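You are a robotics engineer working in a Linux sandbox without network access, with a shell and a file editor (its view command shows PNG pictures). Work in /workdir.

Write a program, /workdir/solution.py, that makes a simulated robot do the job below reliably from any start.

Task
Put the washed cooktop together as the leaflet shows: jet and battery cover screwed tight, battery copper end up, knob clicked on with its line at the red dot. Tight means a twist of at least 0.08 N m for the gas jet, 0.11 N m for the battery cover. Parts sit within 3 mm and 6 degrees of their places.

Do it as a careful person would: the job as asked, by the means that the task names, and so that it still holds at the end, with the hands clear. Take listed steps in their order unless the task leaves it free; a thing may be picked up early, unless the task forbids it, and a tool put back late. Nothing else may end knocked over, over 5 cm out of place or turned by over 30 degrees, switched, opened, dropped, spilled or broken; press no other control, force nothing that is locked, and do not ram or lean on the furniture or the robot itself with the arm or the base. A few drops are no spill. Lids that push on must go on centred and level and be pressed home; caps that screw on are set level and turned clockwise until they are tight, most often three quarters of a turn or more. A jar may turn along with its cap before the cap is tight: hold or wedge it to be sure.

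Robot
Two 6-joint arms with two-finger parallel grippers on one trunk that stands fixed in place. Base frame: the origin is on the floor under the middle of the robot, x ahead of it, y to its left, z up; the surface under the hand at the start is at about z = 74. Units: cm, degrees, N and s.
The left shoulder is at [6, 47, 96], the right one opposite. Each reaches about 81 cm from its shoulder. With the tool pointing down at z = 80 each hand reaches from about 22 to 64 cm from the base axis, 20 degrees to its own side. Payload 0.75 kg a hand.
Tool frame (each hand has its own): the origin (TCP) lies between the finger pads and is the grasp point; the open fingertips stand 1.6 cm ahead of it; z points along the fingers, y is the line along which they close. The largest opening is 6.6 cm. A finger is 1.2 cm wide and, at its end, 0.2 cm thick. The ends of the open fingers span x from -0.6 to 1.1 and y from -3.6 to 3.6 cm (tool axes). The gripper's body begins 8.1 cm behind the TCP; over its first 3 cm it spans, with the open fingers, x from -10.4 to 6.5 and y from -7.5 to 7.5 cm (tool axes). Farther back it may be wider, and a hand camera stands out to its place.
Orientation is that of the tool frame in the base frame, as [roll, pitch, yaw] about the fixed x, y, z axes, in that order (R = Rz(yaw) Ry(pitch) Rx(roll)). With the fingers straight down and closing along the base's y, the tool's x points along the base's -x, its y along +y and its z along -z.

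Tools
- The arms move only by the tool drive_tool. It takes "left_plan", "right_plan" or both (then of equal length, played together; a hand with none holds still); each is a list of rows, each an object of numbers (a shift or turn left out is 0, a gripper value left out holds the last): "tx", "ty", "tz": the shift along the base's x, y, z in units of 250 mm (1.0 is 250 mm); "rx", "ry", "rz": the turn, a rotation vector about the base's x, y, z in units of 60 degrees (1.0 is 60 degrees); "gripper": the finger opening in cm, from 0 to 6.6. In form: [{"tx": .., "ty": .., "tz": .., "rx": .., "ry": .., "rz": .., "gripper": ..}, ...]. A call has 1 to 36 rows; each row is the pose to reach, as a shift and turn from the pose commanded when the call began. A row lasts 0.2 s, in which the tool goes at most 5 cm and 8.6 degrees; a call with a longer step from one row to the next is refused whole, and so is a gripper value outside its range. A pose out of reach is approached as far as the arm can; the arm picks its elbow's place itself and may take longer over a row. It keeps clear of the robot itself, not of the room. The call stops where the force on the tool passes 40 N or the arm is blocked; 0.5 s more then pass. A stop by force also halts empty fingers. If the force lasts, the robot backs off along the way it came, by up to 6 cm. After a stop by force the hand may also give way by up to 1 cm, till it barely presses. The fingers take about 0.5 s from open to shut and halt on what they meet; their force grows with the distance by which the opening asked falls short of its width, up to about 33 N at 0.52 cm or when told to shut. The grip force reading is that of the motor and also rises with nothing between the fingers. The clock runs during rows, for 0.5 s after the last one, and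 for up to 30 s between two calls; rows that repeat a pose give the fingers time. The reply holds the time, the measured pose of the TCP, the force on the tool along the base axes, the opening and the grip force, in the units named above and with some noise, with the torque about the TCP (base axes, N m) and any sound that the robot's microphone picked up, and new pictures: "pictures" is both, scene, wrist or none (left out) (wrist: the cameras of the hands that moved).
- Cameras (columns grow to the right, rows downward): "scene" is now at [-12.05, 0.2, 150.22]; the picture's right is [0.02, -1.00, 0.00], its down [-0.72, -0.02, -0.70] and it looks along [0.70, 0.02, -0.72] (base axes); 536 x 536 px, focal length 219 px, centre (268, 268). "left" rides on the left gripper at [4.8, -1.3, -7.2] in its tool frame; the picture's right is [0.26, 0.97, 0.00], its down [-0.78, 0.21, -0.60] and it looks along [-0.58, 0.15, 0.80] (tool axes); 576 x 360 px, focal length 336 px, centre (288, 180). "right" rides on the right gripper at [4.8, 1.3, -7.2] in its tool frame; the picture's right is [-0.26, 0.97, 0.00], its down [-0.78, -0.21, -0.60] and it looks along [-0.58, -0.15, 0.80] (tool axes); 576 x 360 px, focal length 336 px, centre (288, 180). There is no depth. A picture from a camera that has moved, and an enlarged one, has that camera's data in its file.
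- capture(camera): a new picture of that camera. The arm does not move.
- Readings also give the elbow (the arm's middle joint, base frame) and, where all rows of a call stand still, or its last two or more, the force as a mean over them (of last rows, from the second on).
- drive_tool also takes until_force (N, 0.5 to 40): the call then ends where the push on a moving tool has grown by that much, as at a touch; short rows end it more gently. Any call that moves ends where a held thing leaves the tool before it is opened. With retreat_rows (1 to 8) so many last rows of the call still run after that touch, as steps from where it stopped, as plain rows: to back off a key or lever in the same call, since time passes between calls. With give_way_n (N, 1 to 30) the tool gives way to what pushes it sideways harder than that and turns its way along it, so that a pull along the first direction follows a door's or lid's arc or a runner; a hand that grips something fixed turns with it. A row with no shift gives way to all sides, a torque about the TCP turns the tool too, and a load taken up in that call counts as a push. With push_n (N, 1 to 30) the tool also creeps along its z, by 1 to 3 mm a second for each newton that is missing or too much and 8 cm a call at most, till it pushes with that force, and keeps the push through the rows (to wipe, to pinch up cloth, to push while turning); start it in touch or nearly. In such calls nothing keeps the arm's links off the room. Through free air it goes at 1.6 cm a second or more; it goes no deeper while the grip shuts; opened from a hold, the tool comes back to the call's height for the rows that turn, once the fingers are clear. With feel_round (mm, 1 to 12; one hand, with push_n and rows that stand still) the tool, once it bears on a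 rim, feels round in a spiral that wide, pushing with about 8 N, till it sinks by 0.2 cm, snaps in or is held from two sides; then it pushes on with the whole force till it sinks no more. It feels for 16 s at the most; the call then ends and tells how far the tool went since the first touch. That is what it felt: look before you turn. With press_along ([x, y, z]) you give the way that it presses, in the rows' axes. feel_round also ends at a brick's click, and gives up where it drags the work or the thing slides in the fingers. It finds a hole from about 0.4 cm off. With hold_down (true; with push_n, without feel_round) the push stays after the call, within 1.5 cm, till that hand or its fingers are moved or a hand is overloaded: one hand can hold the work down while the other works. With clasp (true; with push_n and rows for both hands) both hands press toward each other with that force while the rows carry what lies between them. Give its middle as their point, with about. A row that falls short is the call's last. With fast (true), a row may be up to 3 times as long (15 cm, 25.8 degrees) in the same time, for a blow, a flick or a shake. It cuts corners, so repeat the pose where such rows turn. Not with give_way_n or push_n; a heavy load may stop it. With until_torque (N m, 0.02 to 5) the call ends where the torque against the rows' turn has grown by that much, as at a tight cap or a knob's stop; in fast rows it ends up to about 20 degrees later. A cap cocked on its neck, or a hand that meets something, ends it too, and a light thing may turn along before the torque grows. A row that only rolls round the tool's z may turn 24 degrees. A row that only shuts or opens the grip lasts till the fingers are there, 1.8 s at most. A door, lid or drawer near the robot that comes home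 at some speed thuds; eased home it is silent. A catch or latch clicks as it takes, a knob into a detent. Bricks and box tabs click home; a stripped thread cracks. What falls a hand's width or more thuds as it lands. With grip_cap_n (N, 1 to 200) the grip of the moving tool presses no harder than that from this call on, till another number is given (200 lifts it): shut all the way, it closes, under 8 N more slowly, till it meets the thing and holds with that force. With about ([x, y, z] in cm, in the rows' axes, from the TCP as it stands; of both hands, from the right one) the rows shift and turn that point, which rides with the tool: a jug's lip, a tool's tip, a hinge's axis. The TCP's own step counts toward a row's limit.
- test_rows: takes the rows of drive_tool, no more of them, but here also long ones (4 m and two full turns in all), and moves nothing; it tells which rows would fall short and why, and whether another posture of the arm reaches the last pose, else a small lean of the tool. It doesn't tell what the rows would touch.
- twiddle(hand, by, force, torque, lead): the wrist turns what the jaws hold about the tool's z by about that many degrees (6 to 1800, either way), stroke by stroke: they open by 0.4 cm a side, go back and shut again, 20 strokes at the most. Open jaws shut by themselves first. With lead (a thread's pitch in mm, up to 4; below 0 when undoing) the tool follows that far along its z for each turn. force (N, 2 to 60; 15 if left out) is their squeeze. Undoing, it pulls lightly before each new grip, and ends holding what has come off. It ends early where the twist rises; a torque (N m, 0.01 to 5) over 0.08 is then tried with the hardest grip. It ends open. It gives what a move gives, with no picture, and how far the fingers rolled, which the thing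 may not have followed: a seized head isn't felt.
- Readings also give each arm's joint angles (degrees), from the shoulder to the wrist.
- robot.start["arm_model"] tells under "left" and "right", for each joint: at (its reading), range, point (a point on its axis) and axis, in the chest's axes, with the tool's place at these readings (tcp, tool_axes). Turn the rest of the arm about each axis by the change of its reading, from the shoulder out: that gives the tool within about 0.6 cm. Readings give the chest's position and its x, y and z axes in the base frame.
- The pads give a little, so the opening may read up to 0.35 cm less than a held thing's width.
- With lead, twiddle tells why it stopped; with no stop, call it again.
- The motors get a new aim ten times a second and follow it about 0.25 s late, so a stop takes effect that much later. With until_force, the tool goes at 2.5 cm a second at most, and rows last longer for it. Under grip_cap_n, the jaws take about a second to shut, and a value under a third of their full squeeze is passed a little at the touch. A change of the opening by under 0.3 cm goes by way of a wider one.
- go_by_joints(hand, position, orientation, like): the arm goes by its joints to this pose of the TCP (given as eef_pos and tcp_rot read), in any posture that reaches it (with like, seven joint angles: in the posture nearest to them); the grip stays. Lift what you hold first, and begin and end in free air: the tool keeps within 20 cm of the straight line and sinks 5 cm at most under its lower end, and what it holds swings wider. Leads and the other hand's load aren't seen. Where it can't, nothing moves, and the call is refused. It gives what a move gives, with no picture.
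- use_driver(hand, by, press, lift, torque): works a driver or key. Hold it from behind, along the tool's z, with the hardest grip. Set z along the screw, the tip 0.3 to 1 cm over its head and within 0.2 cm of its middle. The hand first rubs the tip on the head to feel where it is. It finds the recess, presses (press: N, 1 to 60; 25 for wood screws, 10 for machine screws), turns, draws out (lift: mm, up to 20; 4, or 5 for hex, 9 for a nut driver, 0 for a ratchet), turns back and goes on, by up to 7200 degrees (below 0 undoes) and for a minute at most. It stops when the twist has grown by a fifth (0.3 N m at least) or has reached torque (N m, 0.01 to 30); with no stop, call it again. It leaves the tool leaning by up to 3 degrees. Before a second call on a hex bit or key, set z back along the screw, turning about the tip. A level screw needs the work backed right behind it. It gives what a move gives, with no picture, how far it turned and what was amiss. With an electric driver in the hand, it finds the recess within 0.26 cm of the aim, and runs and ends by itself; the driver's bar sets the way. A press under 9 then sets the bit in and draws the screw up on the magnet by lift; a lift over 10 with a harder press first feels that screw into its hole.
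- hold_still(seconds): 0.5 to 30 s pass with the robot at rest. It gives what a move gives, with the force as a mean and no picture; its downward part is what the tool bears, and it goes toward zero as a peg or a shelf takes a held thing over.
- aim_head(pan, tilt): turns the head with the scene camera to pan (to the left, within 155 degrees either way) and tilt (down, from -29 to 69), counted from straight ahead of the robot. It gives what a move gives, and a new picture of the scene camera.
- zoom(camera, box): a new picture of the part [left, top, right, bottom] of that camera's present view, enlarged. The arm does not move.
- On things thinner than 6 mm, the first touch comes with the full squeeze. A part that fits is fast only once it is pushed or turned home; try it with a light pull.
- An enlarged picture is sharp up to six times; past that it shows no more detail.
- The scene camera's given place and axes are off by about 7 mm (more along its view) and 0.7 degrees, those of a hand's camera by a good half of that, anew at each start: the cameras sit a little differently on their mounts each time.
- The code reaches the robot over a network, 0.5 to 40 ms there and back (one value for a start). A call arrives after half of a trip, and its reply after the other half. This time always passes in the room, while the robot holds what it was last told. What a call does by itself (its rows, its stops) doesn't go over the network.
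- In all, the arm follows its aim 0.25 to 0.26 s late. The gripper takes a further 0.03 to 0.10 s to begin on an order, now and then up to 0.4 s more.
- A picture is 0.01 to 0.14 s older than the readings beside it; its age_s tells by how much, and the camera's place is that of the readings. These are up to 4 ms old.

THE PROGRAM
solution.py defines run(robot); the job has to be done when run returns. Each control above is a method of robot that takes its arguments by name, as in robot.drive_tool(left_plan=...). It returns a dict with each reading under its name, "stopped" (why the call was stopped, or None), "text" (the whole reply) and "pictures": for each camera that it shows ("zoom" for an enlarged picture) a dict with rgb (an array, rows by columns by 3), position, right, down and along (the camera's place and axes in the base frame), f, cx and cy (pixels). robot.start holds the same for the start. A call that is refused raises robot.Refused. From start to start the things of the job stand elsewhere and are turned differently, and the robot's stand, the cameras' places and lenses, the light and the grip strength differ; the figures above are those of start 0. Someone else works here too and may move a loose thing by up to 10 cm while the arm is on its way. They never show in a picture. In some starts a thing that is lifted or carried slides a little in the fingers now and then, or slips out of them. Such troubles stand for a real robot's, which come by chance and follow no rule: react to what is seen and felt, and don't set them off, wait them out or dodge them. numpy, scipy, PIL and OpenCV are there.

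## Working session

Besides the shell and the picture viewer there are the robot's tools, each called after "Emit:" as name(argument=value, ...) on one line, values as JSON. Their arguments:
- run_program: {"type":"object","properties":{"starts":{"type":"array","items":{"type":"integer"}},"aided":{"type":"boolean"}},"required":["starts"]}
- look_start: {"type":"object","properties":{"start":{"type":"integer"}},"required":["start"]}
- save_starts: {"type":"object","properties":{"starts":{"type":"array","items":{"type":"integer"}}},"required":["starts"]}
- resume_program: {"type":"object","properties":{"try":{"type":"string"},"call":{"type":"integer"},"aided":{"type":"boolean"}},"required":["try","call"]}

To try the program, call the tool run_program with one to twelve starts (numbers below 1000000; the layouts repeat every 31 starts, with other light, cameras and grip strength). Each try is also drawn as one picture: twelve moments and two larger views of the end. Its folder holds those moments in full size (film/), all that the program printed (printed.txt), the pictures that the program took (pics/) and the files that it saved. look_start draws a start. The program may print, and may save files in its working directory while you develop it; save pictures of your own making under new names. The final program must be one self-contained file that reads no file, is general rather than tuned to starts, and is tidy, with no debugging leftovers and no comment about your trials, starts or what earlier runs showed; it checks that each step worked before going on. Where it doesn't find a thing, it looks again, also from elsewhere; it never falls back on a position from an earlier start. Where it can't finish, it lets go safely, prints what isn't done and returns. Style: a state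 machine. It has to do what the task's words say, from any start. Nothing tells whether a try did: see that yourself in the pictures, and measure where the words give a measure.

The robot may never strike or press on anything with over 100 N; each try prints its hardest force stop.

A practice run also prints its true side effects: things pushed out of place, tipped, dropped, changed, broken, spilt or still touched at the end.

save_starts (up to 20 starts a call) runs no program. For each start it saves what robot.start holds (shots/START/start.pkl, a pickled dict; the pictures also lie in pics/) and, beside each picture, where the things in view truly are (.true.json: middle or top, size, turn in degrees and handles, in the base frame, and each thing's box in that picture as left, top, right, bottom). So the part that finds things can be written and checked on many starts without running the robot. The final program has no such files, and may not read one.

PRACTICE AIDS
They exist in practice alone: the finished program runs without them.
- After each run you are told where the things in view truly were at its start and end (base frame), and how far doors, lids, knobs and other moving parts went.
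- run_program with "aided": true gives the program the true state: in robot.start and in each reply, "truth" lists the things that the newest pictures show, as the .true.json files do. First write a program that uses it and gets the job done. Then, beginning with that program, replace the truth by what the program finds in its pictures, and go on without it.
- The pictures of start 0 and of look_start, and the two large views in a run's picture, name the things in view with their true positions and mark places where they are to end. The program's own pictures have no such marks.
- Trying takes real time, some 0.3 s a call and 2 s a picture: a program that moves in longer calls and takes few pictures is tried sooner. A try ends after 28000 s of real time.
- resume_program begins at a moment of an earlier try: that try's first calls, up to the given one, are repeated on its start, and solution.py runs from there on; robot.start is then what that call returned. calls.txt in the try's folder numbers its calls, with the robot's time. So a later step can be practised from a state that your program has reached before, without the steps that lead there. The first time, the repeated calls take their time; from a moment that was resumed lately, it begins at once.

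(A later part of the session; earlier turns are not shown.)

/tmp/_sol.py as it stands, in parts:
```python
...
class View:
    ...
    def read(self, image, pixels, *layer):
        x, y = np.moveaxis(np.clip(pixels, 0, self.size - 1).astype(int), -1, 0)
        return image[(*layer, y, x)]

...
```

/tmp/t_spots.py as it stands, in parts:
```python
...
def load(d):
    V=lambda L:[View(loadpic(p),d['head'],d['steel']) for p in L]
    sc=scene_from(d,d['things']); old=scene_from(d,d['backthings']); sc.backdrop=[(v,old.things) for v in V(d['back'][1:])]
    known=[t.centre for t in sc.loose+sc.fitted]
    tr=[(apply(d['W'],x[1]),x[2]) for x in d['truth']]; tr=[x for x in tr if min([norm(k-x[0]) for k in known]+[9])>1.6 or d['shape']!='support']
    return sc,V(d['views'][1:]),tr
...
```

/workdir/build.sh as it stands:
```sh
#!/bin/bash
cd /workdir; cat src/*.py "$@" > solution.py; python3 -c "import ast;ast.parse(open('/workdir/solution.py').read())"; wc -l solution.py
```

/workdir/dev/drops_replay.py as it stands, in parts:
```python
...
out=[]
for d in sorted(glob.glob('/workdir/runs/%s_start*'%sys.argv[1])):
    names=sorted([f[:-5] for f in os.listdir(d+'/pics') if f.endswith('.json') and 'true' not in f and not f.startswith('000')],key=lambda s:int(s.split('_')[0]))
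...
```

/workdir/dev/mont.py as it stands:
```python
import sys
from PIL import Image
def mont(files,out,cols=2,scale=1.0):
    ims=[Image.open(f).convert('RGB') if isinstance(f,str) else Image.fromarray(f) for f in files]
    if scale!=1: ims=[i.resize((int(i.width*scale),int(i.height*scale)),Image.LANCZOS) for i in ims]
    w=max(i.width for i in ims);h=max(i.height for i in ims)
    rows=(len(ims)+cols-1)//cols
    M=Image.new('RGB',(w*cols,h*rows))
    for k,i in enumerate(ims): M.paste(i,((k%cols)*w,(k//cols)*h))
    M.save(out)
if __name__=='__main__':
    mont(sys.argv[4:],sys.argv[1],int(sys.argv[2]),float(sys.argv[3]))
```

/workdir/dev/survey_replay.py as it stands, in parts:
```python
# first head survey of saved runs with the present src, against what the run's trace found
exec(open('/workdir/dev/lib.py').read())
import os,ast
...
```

Emit:
run_program(starts=[0,2,8,14], aided=true)

```text
start 0: the program ran to its end; ended at 992 s after 418 calls; force stops 0; side effects: none; picture: runs/030_start0/film.png
truly, at the start (base frame, cm): single-burner cooktop middle [43.1, -1.6, 78.3], turned -91.0 degrees; drip guard middle [45.6, 34.5, 75.2], turned -90.0 degrees; burner cup middle [30.0, 16.5, 76.3], turned 104.0 degrees; flame ring middle [40.2, 21.4, 75.1], turned 156.0 degrees; burner crown middle [27.9, 26.6, 75.9], turned -22.0 degrees; burner cap middle [47.6, -25.3, 75.4], turned -48.0 degrees; pan support finger middle [29.1, -25.1, 78.6], turned -90.0 degrees; pan support finger middle [35.1, -25.2, 78.6], turned -90.0 degrees; pan support finger middle [41.1, -25.2, 78.6], turned -90.0 degrees; pan support finger middle [29.1, -38.1, 78.6], turned -90.0 degrees; pan support finger middle [35.1, -38.1, 78.6], turned -90.0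 degrees; igniter battery middle [39.6, -44.3, 76.9], turned -166.0 degrees; gas jet middle [45.4, -43.9, 75.4], turned 144.0 degrees; battery cover middle [48.9, 48.2, 75.3], turned -178.0 degrees; gas knob middle [48.3, -33.1, 75.8], turned -31.0 degrees; cream parts tray middle [39.6, -32.0, 75.7], turned -90.0 degrees
truly, at the end (base frame, cm): single-burner cooktop middle [43.1, -1.6, 78.3], turned -91.0 degrees; drip guard middle [45.6, 34.5, 75.2], turned -90.0 degrees; burner cup middle [30.0, 16.5, 76.3], turned 104.0 degrees; flame ring middle [40.2, 21.4, 75.1], turned 156.0 degrees; burner crown middle [27.9, 26.6, 75.9], turned -22.0 degrees; burner cap middle [47.6, -25.3, 75.4], turned -48.0 degrees; pan support finger middle [29.1, -25.1, 78.6], turned -90.0 degrees; pan support finger middle [35.1, -25.1, 78.6], turned -90.0 degrees; pan support finger middle [41.1, -25.2, 78.6], turned -90.0 degrees; pan support finger middle [29.1, -38.1, 78.6], turned -90.0 degrees; pan support finger middle [35.1, -38.1, 78.6], turned -90.0 degrees; igniter battery middle [39.6, -44.3, 76.9], turned -165.0 degrees; gas jet middle [45.6, -0.5, 81.7], turned -96.0 degrees; battery cover middle [48.9, 48.2, 75.3], turned -178.0 degrees; gas knob middle [48.3, -33.1, 75.8], turned -31.0 degrees; cooktop leaflet middle [75.8, 2.0, 87.3], turned -79.0 degrees
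carry: test drop
choose: there is no way to take hold of the gas jet
choose: there is no way to take hold of the gas jet
choose: there is no way to take hold of the gas jet
choose: there is no way to take hold of the gas jet
choose: there is no way to take hold of the gas jet
choose: there is no way to take hold of the gas jet
Not done: gas jet, drip guard, burner cup, flame ring, burner crown, burner cap, pan support 1, pan support 2, pan support 5, pan support 3, pan support 4, battery, knob, battery cover

start 2: the program ran to its end; ended at 2373 s after 1145 calls; force stops 0; side effects: none; picture: runs/030_start2/film.png
truly, at the start (base frame, cm): single-burner cooktop middle [46.3, -1.2, 78.3], turned -88.0 degrees; drip guard middle [54.1, 32.4, 75.2], turned -172.0 degrees; burner cup middle [56.0, 50.2, 75.9], turned 50.0 degrees; flame ring middle [41.9, 18.7, 75.1], turned 46.0 degrees; burner crown middle [50.8, 19.1, 75.9], turned 40.0 degrees; burner cap middle [56.0, -30.2, 75.3], turned 66.0 degrees; pan support finger middle [33.5, -25.5, 78.6], turned -90.0 degrees; pan support finger middle [39.5, -25.5, 78.6], turned -90.0 degrees; pan support finger middle [45.5, -25.4, 78.6], turned -90.0 degrees; pan support finger middle [33.6, -38.5, 78.6], turned -90.0 degrees; pan support finger middle [39.6, -38.5, 78.6], turned -90.0 degrees; igniter battery middle [46.8, -45.6, 76.9], turned 73.0 degrees; gas jet middle [40.7, -51.2, 75.0], turned 89.0 degrees; battery cover middle [34.2, 19.7, 75.7], turned -143.0 degrees; gas knob middle [54.5, -37.9, 75.8], turned -172.0 degrees; cream parts tray middle [44.0, -32.3, 75.7], turned -90.0 degrees
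truly, at the end (base frame, cm): single-burner cooktop middle [46.3, -1.3, 78.3], turned -89.0 degrees; drip guard middle [48.7, -1.0, 81.6], turned 121.0 degrees; burner cup middle [48.8, -1.2, 82.7], turned -3.0 degrees; flame ring middle [48.8, -1.1, 84.7], turned 69.0 degrees; burner crown middle [48.8, -1.1, 85.3], turned 54.0 degrees; burner cap middle [48.8, -1.2, 87.0], turned 50.0 degrees; pan support finger middle [50.8, 5.5, 84.9], turned 73.0 degrees; pan support finger middle [48.2, -7.3, 83.0], turned -39.0 degrees; pan support finger middle [51.2, -7.7, 84.9], turned -71.0 degrees; pan support finger middle [43.1, 2.8, 84.9], turned 145.0 degrees; pan support finger middle [55.8, -1.0, 84.9], turned 1.0 degrees; igniter battery middle [46.8, -45.7, 76.9], turned 73.0 degrees; battery cover middle [34.2, 19.7, 75.7], turned -143.0 degrees; gas knob middle [54.5, -37.9, 75.8], turned -172.0 degrees; cream parts tray middle [44.1, -32.4, 75.7], turned -90.0 degrees; cream parts tray middle [46.2, 29.0, 74.8], turned -91.0 degrees
carry: test drop
carry: test drop
carry: test drop
choose: the burner cap is not where it was
carry: test drop
carry: test drop
choose: the pan support 4 is not to be seen
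choose: the pan support 4 is not where it was
choose: there is no way to take hold of the pan support 4
choose: the pan support 4 is not where it was
Not done: pan support 4, battery, knob, battery cover

start 8: the program ran to its end; ended at 1449 s after 736 calls; force stops 0; side effects: none; picture: runs/030_start8/film.png
truly, at the start (base frame, cm): single-burner cooktop middle [42.1, -1.5, 78.3], turned -90.0 degrees; drip guard middle [45.3, 36.8, 75.2], turned -90.0 degrees; burner cup middle [42.5, 18.5, 76.3], turned 87.0 degrees; flame ring middle [50.4, 20.9, 75.1], turned -90.0 degrees; burner crown middle [29.2, 27.3, 75.9], turned -109.0 degrees; burner cap middle [52.2, -19.0, 75.3], turned -77.0 degrees; pan support finger middle [29.1, -25.1, 78.6], turned -90.0 degrees; pan support finger middle [35.1, -25.1, 78.6], turned -90.0 degrees; pan support finger middle [41.1, -25.1, 78.6], turned -90.0 degrees; pan support finger middle [29.1, -38.1, 78.6], turned -90.0 degrees; pan support finger middle [35.1, -38.1, 78.6], turned -90.0 degrees; igniter battery middle [38.9, -45.1, 76.9], turned -136.0 degrees; gas jet middle [57.3, -51.7, 75.0], turned -15.0 degrees; battery cover middle [33.7, 38.0, 75.7], turned -135.0 degrees; gas knob middle [44.0, -34.0, 75.8], turned -116.0 degrees; cream parts tray middle [39.6, -32.0, 75.7], turned -90.0 degrees
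truly, at the end (base frame, cm): single-burner cooktop middle [42.0, -1.6, 78.3], turned -90.0 degrees; drip guard middle [44.6, -1.5, 81.6], turned -104.0 degrees; burner cup middle [44.5, -1.7, 82.7], turned 41.0 degrees; flame ring middle [44.6, -1.7, 84.7], turned -97.0 degrees; burner crown middle [44.5, -1.6, 85.3], turned -38.0 degrees; pan support finger middle [29.1, -25.1, 78.6], turned -90.0 degrees; pan support finger middle [35.1, -25.1, 78.6], turned -90.0 degrees; pan support finger middle [41.1, -25.1, 78.6], turned -90.0 degrees; pan support finger middle [29.1, -38.1, 78.6], turned -90.0 degrees; pan support finger middle [35.1, -38.1, 78.6], turned -90.0 degrees; igniter battery middle [38.9, -45.1, 76.9], turned -136.0 degrees; battery cover middle [33.7, 38.0, 75.7], turned -135.0 degrees; gas knob middle [44.0, -34.0, 75.8], turned -116.0 degrees; cooktop leaflet middle [74.6, 4.4, 87.3], turned -90.0 degrees; cream parts tray middle [39.6, -32.0, 75.7], turned -90.0 degrees; cream parts tray middle [41.4, 30.0, 74.8], turned -90.0 degrees
carry: test drop
carry: test drop
carry: test drop
carry: test drop
choose: there is no way to take hold of the burner cap
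choose: there is no way to take hold of the burner cap
choose: the burner cap is not to be seen
Not done: burner cap, pan support 1, pan support 2, pan support 5, pan support 3, pan support 4, battery, knob, battery cover

start 14: the program ran to its end; ended at 1526 s after 919 calls; force stops 0; side effects: none; picture: runs/030_start14/film.png
truly, at the start (base frame, cm): single-burner cooktop middle [42.1, -1.5, 78.3], turned -90.0 degrees; drip guard middle [44.8, 35.0, 75.2], turned -89.0 degrees; burner cup middle [29.1, 18.9, 76.3], turned -162.0 degrees; flame ring middle [45.4, 18.8, 75.1], turned -169.0 degrees; burner crown middle [31.0, 27.3, 75.9], turned -145.0 degrees; burner cap middle [62.8, -47.1, 74.9], turned -87.0 degrees; pan support finger middle [29.1, -25.1, 78.6], turned -90.0 degrees; pan support finger middle [35.1, -25.1, 78.6], turned -90.0 degrees; pan support finger middle [41.1, -25.1, 78.6], turned -90.0 degrees; pan support finger middle [29.1, -38.1, 78.6], turned -90.0 degrees; pan support finger middle [35.1, -38.1, 78.6], turned -90.0 degrees; igniter battery middle [41.5, -44.0, 76.9], turned 113.0 degrees; gas jet middle [43.7, -35.9, 75.4], turned 33.0 degrees; battery cover middle [36.1, 20.7, 75.7], turned 111.0 degrees; gas knob middle [52.1, -33.4, 75.8], turned -66.0 degrees; cream parts tray middle [39.6, -32.0, 75.7], turned -90.0 degrees
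truly, at the end (base frame, cm): single-burner cooktop middle [42.1, -1.5, 78.3], turned -90.0 degrees; drip guard middle [44.5, -1.5, 81.6], turned -166.0 degrees; burner cup middle [44.6, -1.5, 82.7], turned -108.0 degrees; flame ring middle [44.5, -1.5, 84.7], turned -152.0 degrees; burner cap middle [44.6, -1.5, 87.0], turned -53.0 degrees; pan support finger middle [51.6, -1.5, 84.9], turned 0.0 degrees; pan support finger middle [46.8, 5.1, 84.9], turned 72.0 degrees; pan support finger middle [46.8, -8.1, 84.9], turned -72.0 degrees; pan support finger middle [63.3, 6.3, 76.9], turned -162.0 degrees; pan support finger middle [39.0, 2.6, 84.9], turned 144.0 degrees; igniter battery middle [41.5, -44.0, 76.9], turned 113.0 degrees; battery cover middle [36.1, 20.7, 75.7], turned 111.0 degrees; gas knob middle [52.1, -33.4, 75.8], turned -66.0 degrees; cooktop leaflet middle [74.2, -1.1, 87.3], turned -79.0 degrees; cream parts tray middle [38.9, 29.4, 74.8], turned -89.0 degrees; cream parts tray middle [39.6, -32.0, 75.7], turned -90.0 degrees
carry: test drop
choose: the burner crown is not where it was
carry: test drop
choose: there is no way to take hold of the pan support 4
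choose: there is no way to take hold of the pan support 4
choose: there is no way to take hold of the pan support 4
choose: there is no way to take hold of the pan support 4
choose: there is no way to take hold of the pan support 4
choose: there is no way to take hold of the pan support 4
choose: there is no way to take hold of the pan support 4
Not done: pan support 4, battery, knob, battery cover
```

```bash
cd /workdir; rm -rf /tmp/src_031; cp -r src /tmp/src_031; ./build.sh; python3 dev/lint.py; grep -n "open(\|pickle\|truth\|LOG" solution.py; md5sum solution.py; free -m
```

```text
2427 solution.py
undefined set()
unused ['align', 'check', 'click', 'finish', 'hand_over', 'insert', 'put_down', 'recover', 'start_thread', 'survey', 'tighten']
self attrs missing set()
78262775d1d33e97ad5f5d91584b4904  solution.py
               total        used        free      shared  buff/cache   available
Mem:            3984         425        2816          13        1022        3559
Swap:              0           0           0
```

Emit:
run_program(starts=[126,127,128,129,130,131,132,133,134,135])

```text
start 126: the program ran to its end; ended at 1724 s after 1037 calls; force stops 0; side effects: none; picture: runs/031_start126/film.png
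truly, at the start (base frame, cm): single-burner cooktop middle [46.3, -1.2, 78.3], turned -88.0 degrees; drip guard middle [54.1, 32.4, 75.2], turned -172.0 degrees; flame ring middle [41.9, 18.7, 75.1], turned 46.0 degrees; burner crown middle [50.8, 19.1, 75.9], turned 40.0 degrees; burner cap middle [56.0, -30.2, 75.3], turned 66.0 degrees; pan support finger middle [33.5, -25.5, 78.6], turned -90.0 degrees; pan support finger middle [39.5, -25.5, 78.6], turned -90.0 degrees; pan support finger middle [45.5, -25.4, 78.6], turned -90.0 degrees; pan support finger middle [33.6, -38.5, 78.6], turned -90.0 degrees; pan support finger middle [39.6, -38.5, 78.6], turned -90.0 degrees; igniter battery middle [46.8, -45.6, 76.9], turned 73.0 degrees; gas jet middle [40.7, -51.2, 75.0], turned 89.0 degrees; battery cover middle [34.2, 19.7, 75.7], turned -143.0 degrees; gas knob middle [54.5, -37.9, 75.8], turned -172.0 degrees; cream parts tray middle [44.0, -32.3, 75.7], turned -90.0 degrees; cream parts tray middle [46.2, 29.0, 74.8], turned -91.0 degrees
truly, at the end (base frame, cm): single-burner cooktop middle [46.2, -1.3, 78.3], turned -89.0 degrees; drip guard middle [48.7, -1.1, 81.6], turned 124.0 degrees; burner cup middle [48.8, -1.2, 82.7], turned 31.0 degrees; flame ring middle [48.8, -1.2, 84.7], turned 117.0 degrees; burner crown middle [48.7, -1.2, 85.3], turned 46.0 degrees; burner cap middle [48.7, -1.3, 87.0], turned 154.0 degrees; pan support finger middle [43.0, 2.7, 84.9], turned 145.0 degrees; pan support finger middle [55.7, -1.1, 84.9], turned 1.0 degrees; pan support finger middle [43.2, -5.5, 84.9], turned -143.0 degrees; pan support finger middle [51.0, -7.8, 84.9], turned -71.0 degrees; pan support finger middle [50.8, 5.4, 84.9], turned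 73.0 degrees; battery cover middle [34.3, 5.7, 82.2], turned -94.0 degrees; gas knob middle [34.9, -8.3, 82.2], turned -90.0 degrees; cream parts tray middle [43.8, -32.4, 75.7], turned -90.0 degrees; cream parts tray middle [46.2, 29.0, 74.8], turned -91.0 degrees
pick: the right arm was stopped: stopped in row 8 (right hand): the held thing left the tool; the commanded pose is now the measured one
pick: the right arm was stopped: stopped in row 11 (right hand): the held thing left the tool; the commanded pose is now the measured one

start 127: the program ran to its end; ended at 1873 s after 1158 calls; force stops 0; side effects: none; picture: runs/031_start127/film.png
truly, at the start (base frame, cm): single-burner cooktop middle [52.7, -1.2, 78.3], turned -88.0 degrees; drip guard middle [55.1, 35.9, 75.2], turned -32.0 degrees; burner cup middle [34.9, 50.7, 75.9], turned -103.0 degrees; flame ring middle [39.2, 28.5, 75.1], turned 59.0 degrees; burner crown middle [48.3, 16.4, 75.9], turned 98.0 degrees; burner cap middle [72.7, -32.1, 74.9], turned 104.0 degrees; pan support finger middle [39.1, -25.1, 78.6], turned -90.0 degrees; pan support finger middle [45.1, -25.1, 78.6], turned -90.0 degrees; pan support finger middle [51.1, -25.1, 78.6], turned -90.0 degrees; pan support finger middle [39.1, -38.1, 78.6], turned -90.0 degrees; pan support finger middle [45.1, -38.1, 78.6], turned -90.0 degrees; igniter battery middle [61.0, -52.2, 76.5], turned 58.0 degrees; gas jet middle [62.6, -43.8, 75.4], turned 59.0 degrees; battery cover middle [38.1, 20.1, 75.7], turned 34.0 degrees; gas knob middle [60.5, -37.4, 75.8], turned 53.0 degrees; cream parts tray middle [49.6, 29.0, 74.8], turned -90.0 degrees
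truly, at the end (base frame, cm): single-burner cooktop middle [52.7, -1.3, 78.3], turned -89.0 degrees; drip guard middle [55.1, -1.1, 81.6], turned -137.0 degrees; burner cup middle [55.1, -1.3, 82.7], turned 11.0 degrees; flame ring middle [55.0, -1.3, 84.7], turned 161.0 degrees; burner crown middle [55.2, -1.3, 85.3], turned 143.0 degrees; burner cap middle [55.3, -1.2, 87.0], turned 143.0 degrees; pan support finger middle [62.2, -1.0, 84.9], turned 1.0 degrees; pan support finger middle [49.5, 2.8, 84.9], turned 145.0 degrees; pan support finger middle [49.7, -5.4, 84.9], turned -143.0 degrees; pan support finger middle [57.2, 5.5, 84.9], turned 73.0 degrees; pan support finger middle [57.5, -7.8, 84.9], turned -71.0 degrees; battery cover middle [40.7, 5.7, 82.2], turned 80.0 degrees; gas knob middle [41.4, -8.3, 82.2], turned -89.0 degrees; cream parts tray middle [49.5, -32.1, 75.7], turned -90.0 degrees; cream parts tray middle [49.6, 29.0, 74.8], turned -90.0 degrees
insert: the pan support 1 does not go in

start 128: the program ran to its end; ended at 1779 s after 1075 calls; force stops 0; side effects: none; picture: runs/031_start128/film.png
truly, at the start (base frame, cm): single-burner cooktop middle [43.0, -1.5, 78.3], turned -89.0 degrees; drip guard middle [50.6, 34.5, 75.2], turned -90.0 degrees; burner cup middle [33.0, 20.2, 76.3], turned 28.0 degrees; flame ring middle [37.1, 40.1, 75.1], turned 176.0 degrees; burner crown middle [42.9, 20.5, 75.9], turned -87.0 degrees; burner cap middle [53.7, -45.0, 75.4], turned 129.0 degrees; pan support finger middle [33.4, -25.9, 78.6], turned -88.0 degrees; pan support finger middle [39.4, -25.6, 78.6], turned -88.0 degrees; pan support finger middle [45.4, -25.3, 78.6], turned -88.0 degrees; pan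 support finger middle [34.0, -38.8, 78.6], turned -88.0 degrees; pan support finger middle [40.0, -38.6, 78.6], turned -88.0 degrees; igniter battery middle [46.1, -37.3, 76.9], turned -51.0 degrees; gas jet middle [70.9, -38.0, 75.0], turned 167.0 degrees; battery cover middle [39.3, 47.9, 75.3], turned 137.0 degrees; gas knob middle [51.7, -31.8, 75.8], turned -82.0 degrees; cream parts tray middle [44.2, -32.2, 75.7], turned -88.0 degrees
truly, at the end (base frame, cm): single-burner cooktop middle [42.9, -1.4, 78.3], turned -89.0 degrees; drip guard middle [45.5, -1.2, 81.6], turned -178.0 degrees; burner cup middle [45.4, -1.4, 82.7], turned -31.0 degrees; flame ring middle [45.5, -1.4, 84.7], turned -74.0 degrees; burner cap middle [45.4, -1.4, 87.0], turned 111.0 degrees; pan support finger middle [52.4, -1.3, 84.9], turned 1.0 degrees; pan support finger middle [47.7, -8.0, 84.9], turned -71.0 degrees; pan support finger middle [39.9, -5.5, 84.9], turned -143.0 degrees; pan support finger middle [47.5, 5.3, 84.9], turned 73.0 degrees; pan support finger middle [39.8, 2.7, 84.9], turned 145.0 degrees; battery cover middle [31.1, 5.7, 82.2], turned 134.0 degrees; gas knob middle [31.5, -8.3, 82.2], turned -89.0 degrees; cream parts tray middle [44.2, -32.2, 75.7], turned -88.0 degrees; cream parts tray middle [44.6, 29.0, 74.8], turned -90.0 degrees
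check: the flame ring does not sit right

start 129: the program ran to its end; ended at 1911 s after 1162 calls; force stops 0; side effects: none; picture: runs/031_start129/film.png
truly, at the start (base frame, cm): single-burner cooktop middle [52.8, -2.0, 78.3], turned -90.0 degrees; drip guard middle [55.0, 34.9, 75.2], turned -92.0 degrees; burner cup middle [40.9, 18.3, 76.3], turned 92.0 degrees; flame ring middle [51.1, 21.2, 75.1], turned 142.0 degrees; burner crown middle [42.8, 34.0, 75.9], turned -20.0 degrees; burner cap middle [70.5, -28.8, 74.9], turned -57.0 degrees; pan support finger middle [39.1, -25.1, 78.6], turned -90.0 degrees; pan support finger middle [45.1, -25.1, 78.6], turned -90.0 degrees; pan support finger middle [51.1, -25.1, 78.6], turned -90.0 degrees; pan support finger middle [39.1, -38.1, 78.6], turned -90.0 degrees; pan support finger middle [45.1, -38.1, 78.6], turned -90.0 degrees; igniter battery middle [38.1, -50.5, 76.5], turned -60.0 degrees; gas jet middle [56.0, -54.1, 75.0], turned 117.0 degrees; battery cover middle [36.5, 40.6, 75.7], turned -9.0 degrees; gas knob middle [58.1, -34.3, 75.8], turned 154.0 degrees; cream parts tray middle [49.6, -32.0, 75.7], turned -90.0 degrees
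truly, at the end (base frame, cm): single-burner cooktop middle [52.8, -2.1, 78.3], turned -90.0 degrees; drip guard middle [55.3, -2.2, 81.6], turned -31.0 degrees; flame ring middle [55.3, -2.0, 84.7], turned -160.0 degrees; burner cap middle [55.2, -2.0, 87.0], turned -19.0 degrees; pan support finger middle [62.3, -2.1, 84.9], turned 0.0 degrees; pan support finger middle [49.7, 2.0, 84.9], turned 144.0 degrees; pan support finger middle [49.6, -6.1, 84.9], turned -144.0 degrees; pan support finger middle [57.5, 4.6, 84.9], turned 72.0 degrees; pan support finger middle [57.4, -8.7, 84.9], turned -72.0 degrees; battery cover middle [41.1, 5.2, 82.2], turned 56.0 degrees; gas knob middle [41.3, -8.8, 82.2], turned -91.0 degrees; cream parts tray middle [49.5, -32.0, 75.7], turned -90.0 degrees; cream parts tray middle [48.8, 29.5, 74.8], turned -92.0 degrees
insert: the pan support 1 does not go in

start 130: the program ran to its end; ended at 1779 s after 1083 calls; force stops 0; side effects: none; picture: runs/031_start130/film.png
truly, at the start (base frame, cm): single-burner cooktop middle [50.5, -1.7, 78.3], turned -92.0 degrees; drip guard middle [54.4, 36.7, 75.2], turned -166.0 degrees; burner cup middle [42.0, 21.4, 76.3], turned 73.0 degrees; flame ring middle [56.7, 22.6, 75.1], turned 87.0 degrees; burner crown middle [38.2, 33.9, 75.9], turned 159.0 degrees; burner cap middle [54.4, -35.4, 75.3], turned -107.0 degrees; pan support finger middle [41.9, -25.8, 78.6], turned -89.0 degrees; pan support finger middle [47.9, -25.7, 78.6], turned -89.0 degrees; pan support finger middle [53.9, -25.6, 78.6], turned -89.0 degrees; pan support finger middle [42.2, -38.8, 78.6], turned -89.0 degrees; pan support finger middle [48.2, -38.7, 78.6], turned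 -89.0 degrees; igniter battery middle [48.2, -44.4, 76.9], turned -76.0 degrees; gas jet middle [58.9, -41.3, 75.4], turned -17.0 degrees; battery cover middle [34.2, 48.8, 75.3], turned -88.0 degrees; gas knob middle [65.2, -36.0, 75.8], turned -55.0 degrees; cream parts tray middle [52.6, -32.4, 75.7], turned -89.0 degrees
truly, at the end (base frame, cm): single-burner cooktop middle [50.5, -1.6, 78.3], turned -92.0 degrees; drip guard middle [53.0, -1.7, 81.6], turned 39.0 degrees; burner cup middle [53.0, -1.7, 82.7], turned 148.0 degrees; flame ring middle [53.0, -1.7, 84.7], turned 115.0 degrees; burner crown middle [53.0, -1.7, 85.3], turned -55.0 degrees; burner cap middle [53.1, -1.6, 87.0], turned 175.0 degrees; pan support finger middle [60.0, -2.0, 84.9], turned -2.0 degrees; pan support finger middle [47.5, 2.6, 84.9], turned 142.0 degrees; pan support finger middle [47.2, -5.6, 84.9], turned -146.0 degrees; pan support finger middle [55.4, 4.8, 84.9], turned 70.0 degrees; pan support finger middle [54.9, -8.4, 84.9], turned -74.0 degrees; battery cover middle [39.0, 6.0, 82.2], turned -12.0 degrees; gas knob middle [38.8, -8.0, 82.2], turned -92.0 degrees; cream parts tray middle [52.3, -32.6, 75.7], turned -89.0 degrees; cream parts tray middle [49.6, 29.0, 74.8], turned -90.0 degrees

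start 131: the program ran to its end; ended at 1727 s after 1042 calls; force stops 1, the hardest at 50 N; side effects: none; picture: runs/031_start131/film.png
truly, at the start (base frame, cm): single-burner cooktop middle [50.1, -1.2, 78.3], turned -90.0 degrees; drip guard middle [55.6, 34.5, 75.2], turned -90.0 degrees; burner cup middle [49.4, 21.9, 76.3], turned -120.0 degrees; flame ring middle [58.2, 21.6, 75.1], turned 14.0 degrees; burner crown middle [43.8, 34.3, 75.9], turned 44.0 degrees; burner cap middle [69.6, -45.6, 74.9], turned 40.0 degrees; pan support finger middle [39.1, -25.1, 78.6], turned -90.0 degrees; pan support finger middle [45.1, -25.1, 78.6], turned -90.0 degrees; pan support finger middle [51.1, -25.1, 78.6], turned -90.0 degrees; pan support finger middle [39.1, -38.1, 78.6], turned -90.0 degrees; pan support finger middle [45.1, -38.1, 78.6], turned -90.0 degrees; igniter battery middle [50.8, -37.2, 76.9], turned -147.0 degrees; gas jet middle [56.1, -45.0, 75.4], turned 41.0 degrees; battery cover middle [35.6, 26.1, 75.7], turned -20.0 degrees; gas knob middle [56.6, -32.5, 75.8], turned 109.0 degrees; cream parts tray middle [49.6, 29.0, 74.8], turned -90.0 degrees
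truly, at the end (base frame, cm): single-burner cooktop middle [49.9, -1.4, 78.3], turned -90.0 degrees; drip guard middle [52.5, -1.5, 81.6], turned 173.0 degrees; burner cup middle [52.4, -1.5, 82.7], turned -46.0 degrees; flame ring middle [52.4, -1.4, 84.7], turned -16.0 degrees; burner crown middle [52.4, -1.5, 85.3], turned -84.0 degrees; burner cap middle [52.4, -1.5, 87.0], turned 80.0 degrees; pan support finger middle [59.4, -1.5, 84.9], turned 0.0 degrees; pan support finger middle [46.9, 2.7, 84.9], turned 144.0 degrees; pan support finger middle [54.6, -8.1, 84.9], turned -72.0 degrees; pan support finger middle [54.7, 5.1, 84.9], turned 72.0 degrees; pan support finger middle [46.8, -5.5, 84.9], turned -144.0 degrees; battery cover middle [38.2, 5.8, 82.2], turned 11.0 degrees; gas knob middle [38.4, -8.2, 82.2], turned -91.0 degrees; cream parts tray middle [49.5, -32.1, 75.7], turned -90.0 degrees; cream parts tray middle [49.6, 29.0, 74.8], turned -90.0 degrees
pick: the burner cup is not where it was
pick: the right arm was stopped: stopped in row 2 (right hand): the force on the tool passed its limit at 50 N (the readings are from after the stop); the commanded pose is now the measured one

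start 132: the program ran to its end; ended at 1685 s after 1033 calls; force stops 0; side effects: none; picture: runs/031_start132/film.png
truly, at the start (base frame, cm): single-burner cooktop middle [42.1, -1.5, 78.3], turned -90.0 degrees; drip guard middle [45.3, 36.8, 75.2], turned -90.0 degrees; burner cup middle [42.5, 18.5, 76.3], turned 87.0 degrees; flame ring middle [50.4, 20.9, 75.1], turned -90.0 degrees; burner crown middle [29.2, 27.3, 75.9], turned -109.0 degrees; burner cap middle [52.2, -19.0, 75.3], turned -77.0 degrees; pan support finger middle [29.1, -25.1, 78.6], turned -90.0 degrees; pan support finger middle [35.1, -25.1, 78.6], turned -90.0 degrees; pan support finger middle [41.1, -25.1, 78.6], turned -90.0 degrees; pan support finger middle [29.1, -38.1, 78.6], turned -90.0 degrees; pan support finger middle [35.1, -38.1, 78.6], turned -90.0 degrees; igniter battery middle [38.9, -45.1, 76.9], turned -136.0 degrees; gas jet middle [57.3, -51.7, 75.0], turned -15.0 degrees; battery cover middle [33.7, 38.0, 75.7], turned -135.0 degrees; gas knob middle [44.0, -34.0, 75.8], turned -116.0 degrees; cream parts tray middle [39.6, -32.0, 75.7], turned -90.0 degrees
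truly, at the end (base frame, cm): single-burner cooktop middle [42.0, -1.4, 78.3], turned -91.0 degrees; drip guard middle [44.5, -1.5, 81.6], turned -81.0 degrees; burner cup middle [44.4, -1.4, 82.7], turned 56.0 degrees; flame ring middle [44.4, -1.3, 84.7], turned -138.0 degrees; burner crown middle [44.3, -1.4, 85.3], turned 31.0 degrees; burner cap middle [44.3, -1.5, 87.0], turned -91.0 degrees; pan support finger middle [51.5, -1.5, 84.9], turned -1.0 degrees; pan support finger middle [46.6, -8.1, 84.9], turned -73.0 degrees; pan support finger middle [38.9, -5.5, 84.9], turned -145.0 degrees; pan support finger middle [46.8, 5.2, 84.9], turned 71.0 degrees; pan support finger middle [39.0, 2.8, 84.9], turned 143.0 degrees; battery cover middle [30.3, 5.9, 82.2], turned -155.0 degrees; gas knob middle [30.5, -8.1, 82.2], turned -92.0 degrees; cream parts tray middle [39.6, -31.9, 75.7], turned -90.0 degrees; cream parts tray middle [41.4, 30.0, 74.8], turned -90.0 degrees
pick: the drip guard is not where it was

start 133: the program ran to its end; ended at 1871 s after 1133 calls; force stops 0; side effects: none; picture: runs/031_start133/film.png
truly, at the start (base frame, cm): single-burner cooktop middle [47.5, -1.6, 78.3], turned -89.0 degrees; drip guard middle [50.6, 34.5, 75.2], turned -90.0 degrees; burner cup middle [55.4, 20.3, 76.3], turned 47.0 degrees; flame ring middle [32.3, 51.1, 74.7], turned 82.0 degrees; burner crown middle [33.0, 20.8, 75.9], turned 81.0 degrees; burner cap middle [66.1, -39.0, 74.9], turned -24.0 degrees; pan support finger middle [34.1, -25.1, 78.6], turned -90.0 degrees; pan support finger middle [40.1, -25.1, 78.6], turned -90.0 degrees; pan support finger middle [46.1, -25.1, 78.6], turned -90.0 degrees; pan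 support finger middle [34.1, -38.1, 78.6], turned -90.0 degrees; pan support finger middle [40.1, -38.1, 78.6], turned -90.0 degrees; igniter battery middle [44.9, -34.6, 76.9], turned -108.0 degrees; gas jet middle [62.3, -50.5, 75.0], turned -170.0 degrees; battery cover middle [39.5, 39.0, 75.7], turned 134.0 degrees; gas knob middle [50.5, -30.6, 75.8], turned 7.0 degrees; cream parts tray middle [44.6, -32.0, 75.7], turned -90.0 degrees
truly, at the end (base frame, cm): single-burner cooktop middle [47.4, -1.6, 78.3], turned -89.0 degrees; drip guard middle [49.8, -1.5, 81.6], turned -58.0 degrees; burner cup middle [49.8, -1.6, 82.7], turned 7.0 degrees; flame ring middle [49.8, -1.6, 84.7], turned -137.0 degrees; burner crown middle [49.9, -1.6, 85.3], turned -135.0 degrees; burner cap middle [49.8, -1.7, 87.0], turned 8.0 degrees; pan support finger middle [44.4, -5.8, 84.9], turned -143.0 degrees; pan support finger middle [56.9, -1.4, 84.9], turned 1.0 degrees; pan support finger middle [44.2, 2.5, 84.9], turned 145.0 degrees; pan support finger middle [52.2, -8.2, 84.9], turned -71.0 degrees; pan support finger middle [52.0, 5.1, 84.9], turned 73.0 degrees; battery cover middle [35.5, 5.4, 82.2], turned 147.0 degrees; gas knob middle [36.0, -8.6, 82.2], turned -89.0 degrees; cream parts tray middle [44.6, -32.0, 75.7], turned -90.0 degrees; cream parts tray middle [44.6, 29.0, 74.8], turned -90.0 degrees
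carry: the left arm was stopped: stopped in row 21 (left hand): the held thing left the tool; the commanded pose is now the measured one
check: the drip guard does not sit right

start 134: the program ran to its end; ended at 1787 s after 1064 calls; force stops 0; side effects: none; picture: runs/031_start134/film.png
truly, at the start (base frame, cm): single-burner cooktop middle [52.6, -1.1, 78.3], turned -88.0 degrees; drip guard middle [55.4, 40.6, 75.2], turned 84.0 degrees; burner cup middle [39.9, 27.8, 76.3], turned 173.0 degrees; flame ring middle [61.3, 27.0, 75.1], turned 30.0 degrees; burner crown middle [50.4, 22.3, 75.9], turned -91.0 degrees; burner cap middle [52.1, -33.6, 75.3], turned 174.0 degrees; pan support finger middle [39.1, -25.1, 78.6], turned -90.0 degrees; pan support finger middle [45.1, -25.1, 78.6], turned -90.0 degrees; pan support finger middle [51.1, -25.1, 78.6], turned -90.0 degrees; pan support finger middle [39.1, -38.1, 78.6], turned -90.0 degrees; pan support finger middle [45.1, -38.1, 78.6], turned -90.0 degrees; igniter battery middle [48.5, -43.2, 76.9], turned -122.0 degrees; gas jet middle [50.1, -51.9, 75.0], turned -153.0 degrees; battery cover middle [36.6, 38.1, 75.7], turned 111.0 degrees; gas knob middle [61.9, -32.2, 75.8], turned -118.0 degrees; cream parts tray middle [49.6, -32.0, 75.7], turned -90.0 degrees
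truly, at the end (base frame, cm): single-burner cooktop middle [52.7, -1.1, 78.3], turned -88.0 degrees; drip guard middle [55.1, -1.0, 81.6], turned -46.0 degrees; burner cup middle [55.2, -1.0, 82.7], turned -95.0 degrees; flame ring middle [55.1, -1.0, 84.7], turned 60.0 degrees; burner crown middle [55.2, -1.0, 85.3], turned -28.0 degrees; burner cap middle [55.2, -1.0, 87.0], turned 98.0 degrees; pan support finger middle [62.2, -0.8, 84.9], turned 2.0 degrees; pan support finger middle [49.5, 3.0, 84.9], turned 146.0 degrees; pan support finger middle [49.7, -5.2, 84.9], turned -142.0 degrees; pan support finger middle [57.1, 5.7, 84.9], turned 74.0 degrees; pan support finger middle [57.5, -7.5, 84.9], turned -70.0 degrees; battery cover middle [40.7, 5.8, 82.2], turned 140.0 degrees; gas knob middle [41.4, -8.2, 82.2], turned -88.0 degrees; cream parts tray middle [49.4, -32.1, 75.7], turned -90.0 degrees; cream parts tray middle [51.2, 33.6, 74.8], turned -82.0 degrees
choose: the battery is not to be seen

start 135: the program ran to its end; ended at 1669 s after 983 calls; force stops 0; side effects: none; picture: runs/031_start135/film.png
truly, at the start (base frame, cm): single-burner cooktop middle [45.5, -6.1, 78.3], turned -91.0 degrees; drip guard middle [56.0, 33.2, 75.2], turned -15.0 degrees; burner cup middle [40.0, 37.3, 76.3], turned 121.0 degrees; flame ring middle [49.6, 16.7, 75.1], turned 157.0 degrees; burner crown middle [37.1, 23.0, 75.9], turned -74.0 degrees; burner cap middle [61.6, -23.4, 75.8], turned 46.0 degrees; pan support finger middle [36.8, -32.6, 78.6], turned -85.0 degrees; pan support finger middle [42.8, -32.0, 78.6], turned -85.0 degrees; pan support finger middle [48.7, -31.5, 78.6], turned -85.0 degrees; pan support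 finger middle [37.9, -45.5, 78.6], turned -85.0 degrees; pan support finger middle [43.9, -45.0, 78.6], turned -85.0 degrees; gas jet middle [52.4, -48.8, 75.4], turned 29.0 degrees; battery cover middle [33.0, 29.5, 75.7], turned 170.0 degrees; gas knob middle [60.9, -40.4, 75.8], turned -19.0 degrees; cream parts tray middle [47.9, -38.5, 75.7], turned -85.0 degrees; cream parts tray middle [46.7, 27.6, 74.8], turned -99.0 degrees
truly, at the end (base frame, cm): single-burner cooktop middle [45.4, -6.1, 78.3], turned -92.0 degrees; drip guard middle [47.9, -6.2, 81.6], turned -7.0 degrees; burner cup middle [47.8, -6.2, 82.7], turned -93.0 degrees; flame ring middle [47.8, -6.2, 84.7], turned -174.0 degrees; burner cap middle [47.8, -6.2, 87.0], turned 30.0 degrees; pan support finger middle [54.9, -6.4, 84.9], turned -2.0 degrees; pan support finger middle [42.5, -1.8, 84.9], turned 142.0 degrees; pan support finger middle [49.8, -12.9, 84.9], turned -74.0 degrees; pan support finger middle [50.3, 0.4, 84.9], turned 70.0 degrees; pan support finger middle [42.1, -10.0, 84.9], turned -146.0 degrees; battery cover middle [33.9, 1.6, 82.2], turned 161.0 degrees; gas knob middle [33.6, -12.4, 82.2], turned -93.0 degrees; cream parts tray middle [47.8, -38.4, 75.7], turned -85.0 degrees; cream parts tray middle [46.7, 27.6, 74.8], turned -99.0 degrees
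```

```bash
cd /workdir; ls runs/031_start126 runs/031_start126/film; cat runs/031_start126/printed.txt; head -5 runs/031_start126/calls.txt; cat dev/chk.py | head -30; ls runs/031_start126/pics | tail -5
```

```text
runs/031_start126:
calls.txt
film
film.png
pics
printed.txt
solution.py

runs/031_start126/film:
00_0s.png
01_48s.png
02_104s.png
03_180s.png
04_288s.png
05_401s.png
06_627s.png
07_866s.png
08_1071s.png
09_1251s.png
10_1538s.png
11_1724s.png
pick: the right arm was stopped: stopped in row 8 (right hand): the held thing left the tool; the commanded pose is now the measured one
pick: the right arm was stopped: stopped in row 11 (right hand): the held thing left the tool; the commanded pose is now the measured one
1 5.0 s drive_tool
2 6.9 s drive_tool
3 6.9 s zoom
4 12.9 s drive_tool
5 13.0 s capture
import sys,glob,re,collections,numpy as np
D=collections.defaultdict(list)
for run in sys.argv[1:]:
    for f in sorted(glob.glob(f'/workdir/runs/{run}_start*/trace.txt')):
        st=None;prev=None
        for l in open(f):
            m=re.match(r'\s*[\d.]+ ([A-Z_]+) (.*?)( q2.*)?$',l)
            if m and m.group(1)!='TROUBLE': prev=st; st=m.group(1); name=re.sub(r' \d','',m.group(2))
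            m=re.search(r'misplacement \[(.*)\]',l)
            if m and st=='CHECK': D[name+' after '+prev].append([float(x) for x in m.group(1).split()])
for k,v in D.items():
    v=np.array(v); print('%-36s n%3d aside max %.2f  above %.2f..%.2f  angle med %.1f max %.1f'%(k,len(v),v[:,0].max(),v[:,1].min(),v[:,1].max(),np.median(v[:,2]),v[:,2].max()))
995_zoom.png
997_zoom.json
997_zoom.png
998_left.json
998_left.png
```

View /workdir/runs/031_start131/film.png

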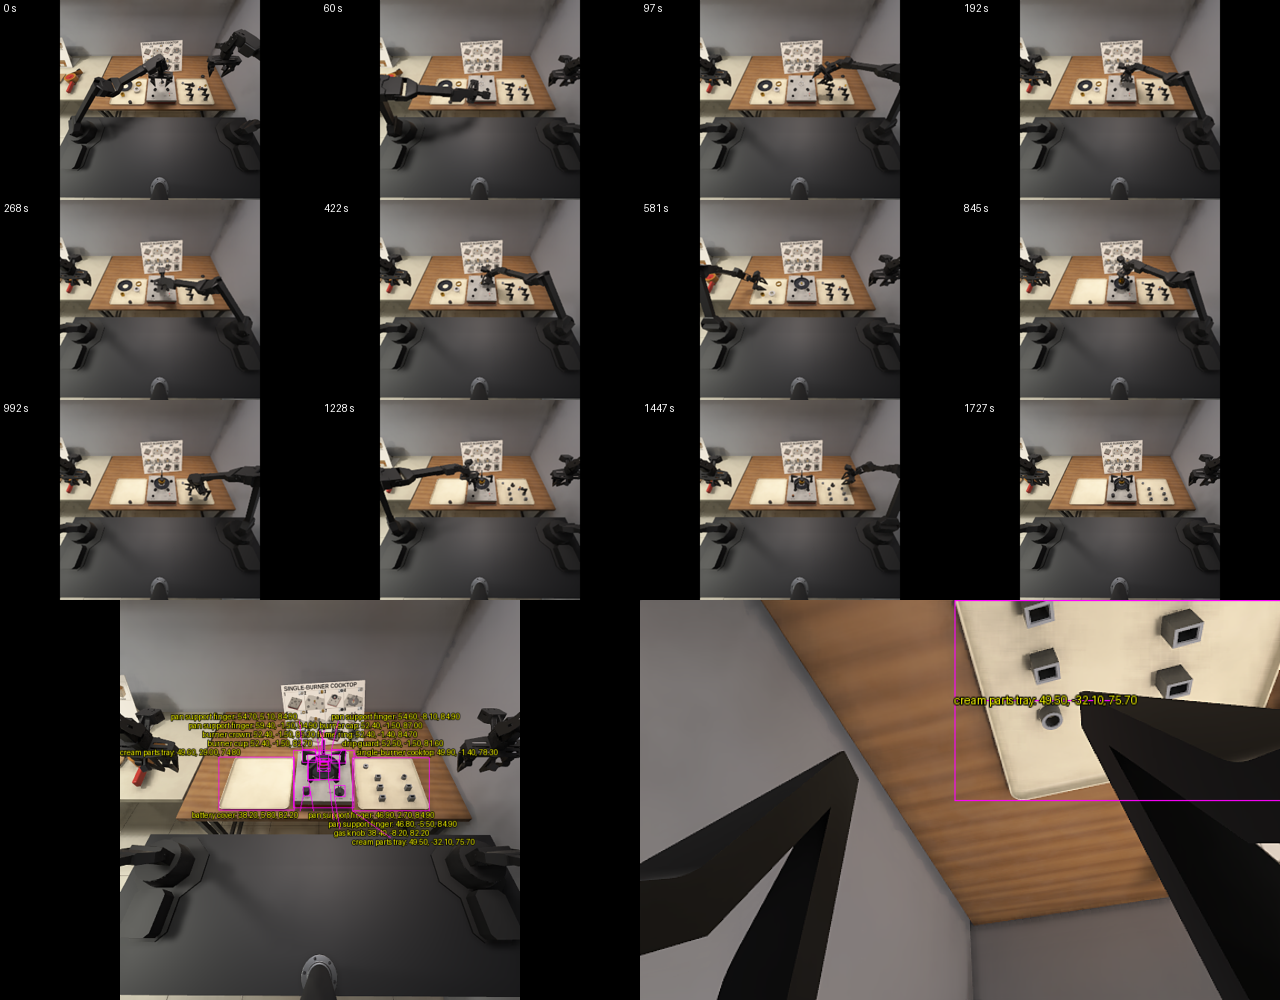

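```bash
cd /workdir; cat > dev/final_pics.py <<'EOF'
# per run: the last head zoom (knob, cover), and the last picture that shows copper in the well
exec(open('/workdir/dev/lib.py').read())
import os
rows=[]
for d in sorted(glob.glob('/workdir/runs/%s_start*'%sys.argv[1])):
    names=sorted([f[:-5] for f in os.listdir(d+'/pics') if f.endswith('.json') and 'true' not in f and not f.startswith('000')],key=lambda s:int(s.split('_')[0]))
    J={n:json.load(open(f'{d}/pics/{n}.json')) for n in names}
    head=[n for n in names if J[n]['position'][2]>140]
    idx=[int(n.split('_')[0]) for n in head]
    T={int(l.split()[0]):float(l.split()[1]) for l in open(d+'/calls.txt')}
    surveys=[i for i in idx if all(i+k in idx for k in range(7)) and i-1 not in idx]
    print(os.path.basename(d),'surveys at',[(i,T.get(i)) for i in surveys])
    def im(n):
        a=np.array(Image.open(f'{d}/pics/{n}.png').convert('RGB')); return (255*(a/255.)**.7).astype(np.uint8)
    a=im(head[-1]); h=a.shape[0]; a=cv2.resize(a[int(.2*h):int(.85*h),int(.15*h):int(.85*h)],(330,306),interpolation=cv2.INTER_CUBIC)
    cv2.putText(a,d.split('start')[1],(5,20),0,.7,(0,255,0),2)
    # head zoom three back from the cover's first one is the battery's check; pick by copper on the left front
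    best=None
    for n in head[::-1]:
        b=im(n).astype(float); H=b.shape[0]; r,g,bl=np.moveaxis(np.log(b+8),-1,0)
        if abs(J[n]['f']/J[head[-1]]['f']-1)>.05: continue
        m=((r-g)>.22)&((g-bl)<.3)&((g-bl)>.03)&(r>4.6); m=m[int(.55*H):int(.75*H),int(.3*H):int(.45*H)]
        if m.sum()>12: best=n; break
    b=im(best or head[-1]); b=cv2.resize(b[int(.5*h):int(.82*h),int(.22*h):int(.55*h)],(310,306),interpolation=cv2.INTER_CUBIC)
    rows.append(np.hstack([a,b]))
if len(rows)%2: rows.append(0*rows[0])
out=np.vstack([np.hstack(rows[i:i+2]) for i in range(0,len(rows),2)]); Image.fromarray(out).save('/tmp/final_%s.png'%sys.argv[1])
EOF
python3 dev/final_pics.py 031
```

```text
031_start126 surveys at [(63, 179.4), (496, 852.3), (623, 1051.5)]
031_start127 surveys at [(59, 168.2)]
031_start128 surveys at [(62, 177.2), (442, 772.4)]
031_start129 surveys at [(58, 158.8)]
031_start130 surveys at [(60, 169.8)]
031_start131 surveys at [(64, 177.3), (366, 652.1), (689, 1136.0)]
031_start132 surveys at [(63, 180.5), (273, 530.5)]
031_start133 surveys at [(63, 178.0), (307, 583.4), (394, 706.2)]
031_start134 surveys at [(59, 168.6), (875, 1475.5)]
031_start135 surveys at [(58, 169.5)]
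```

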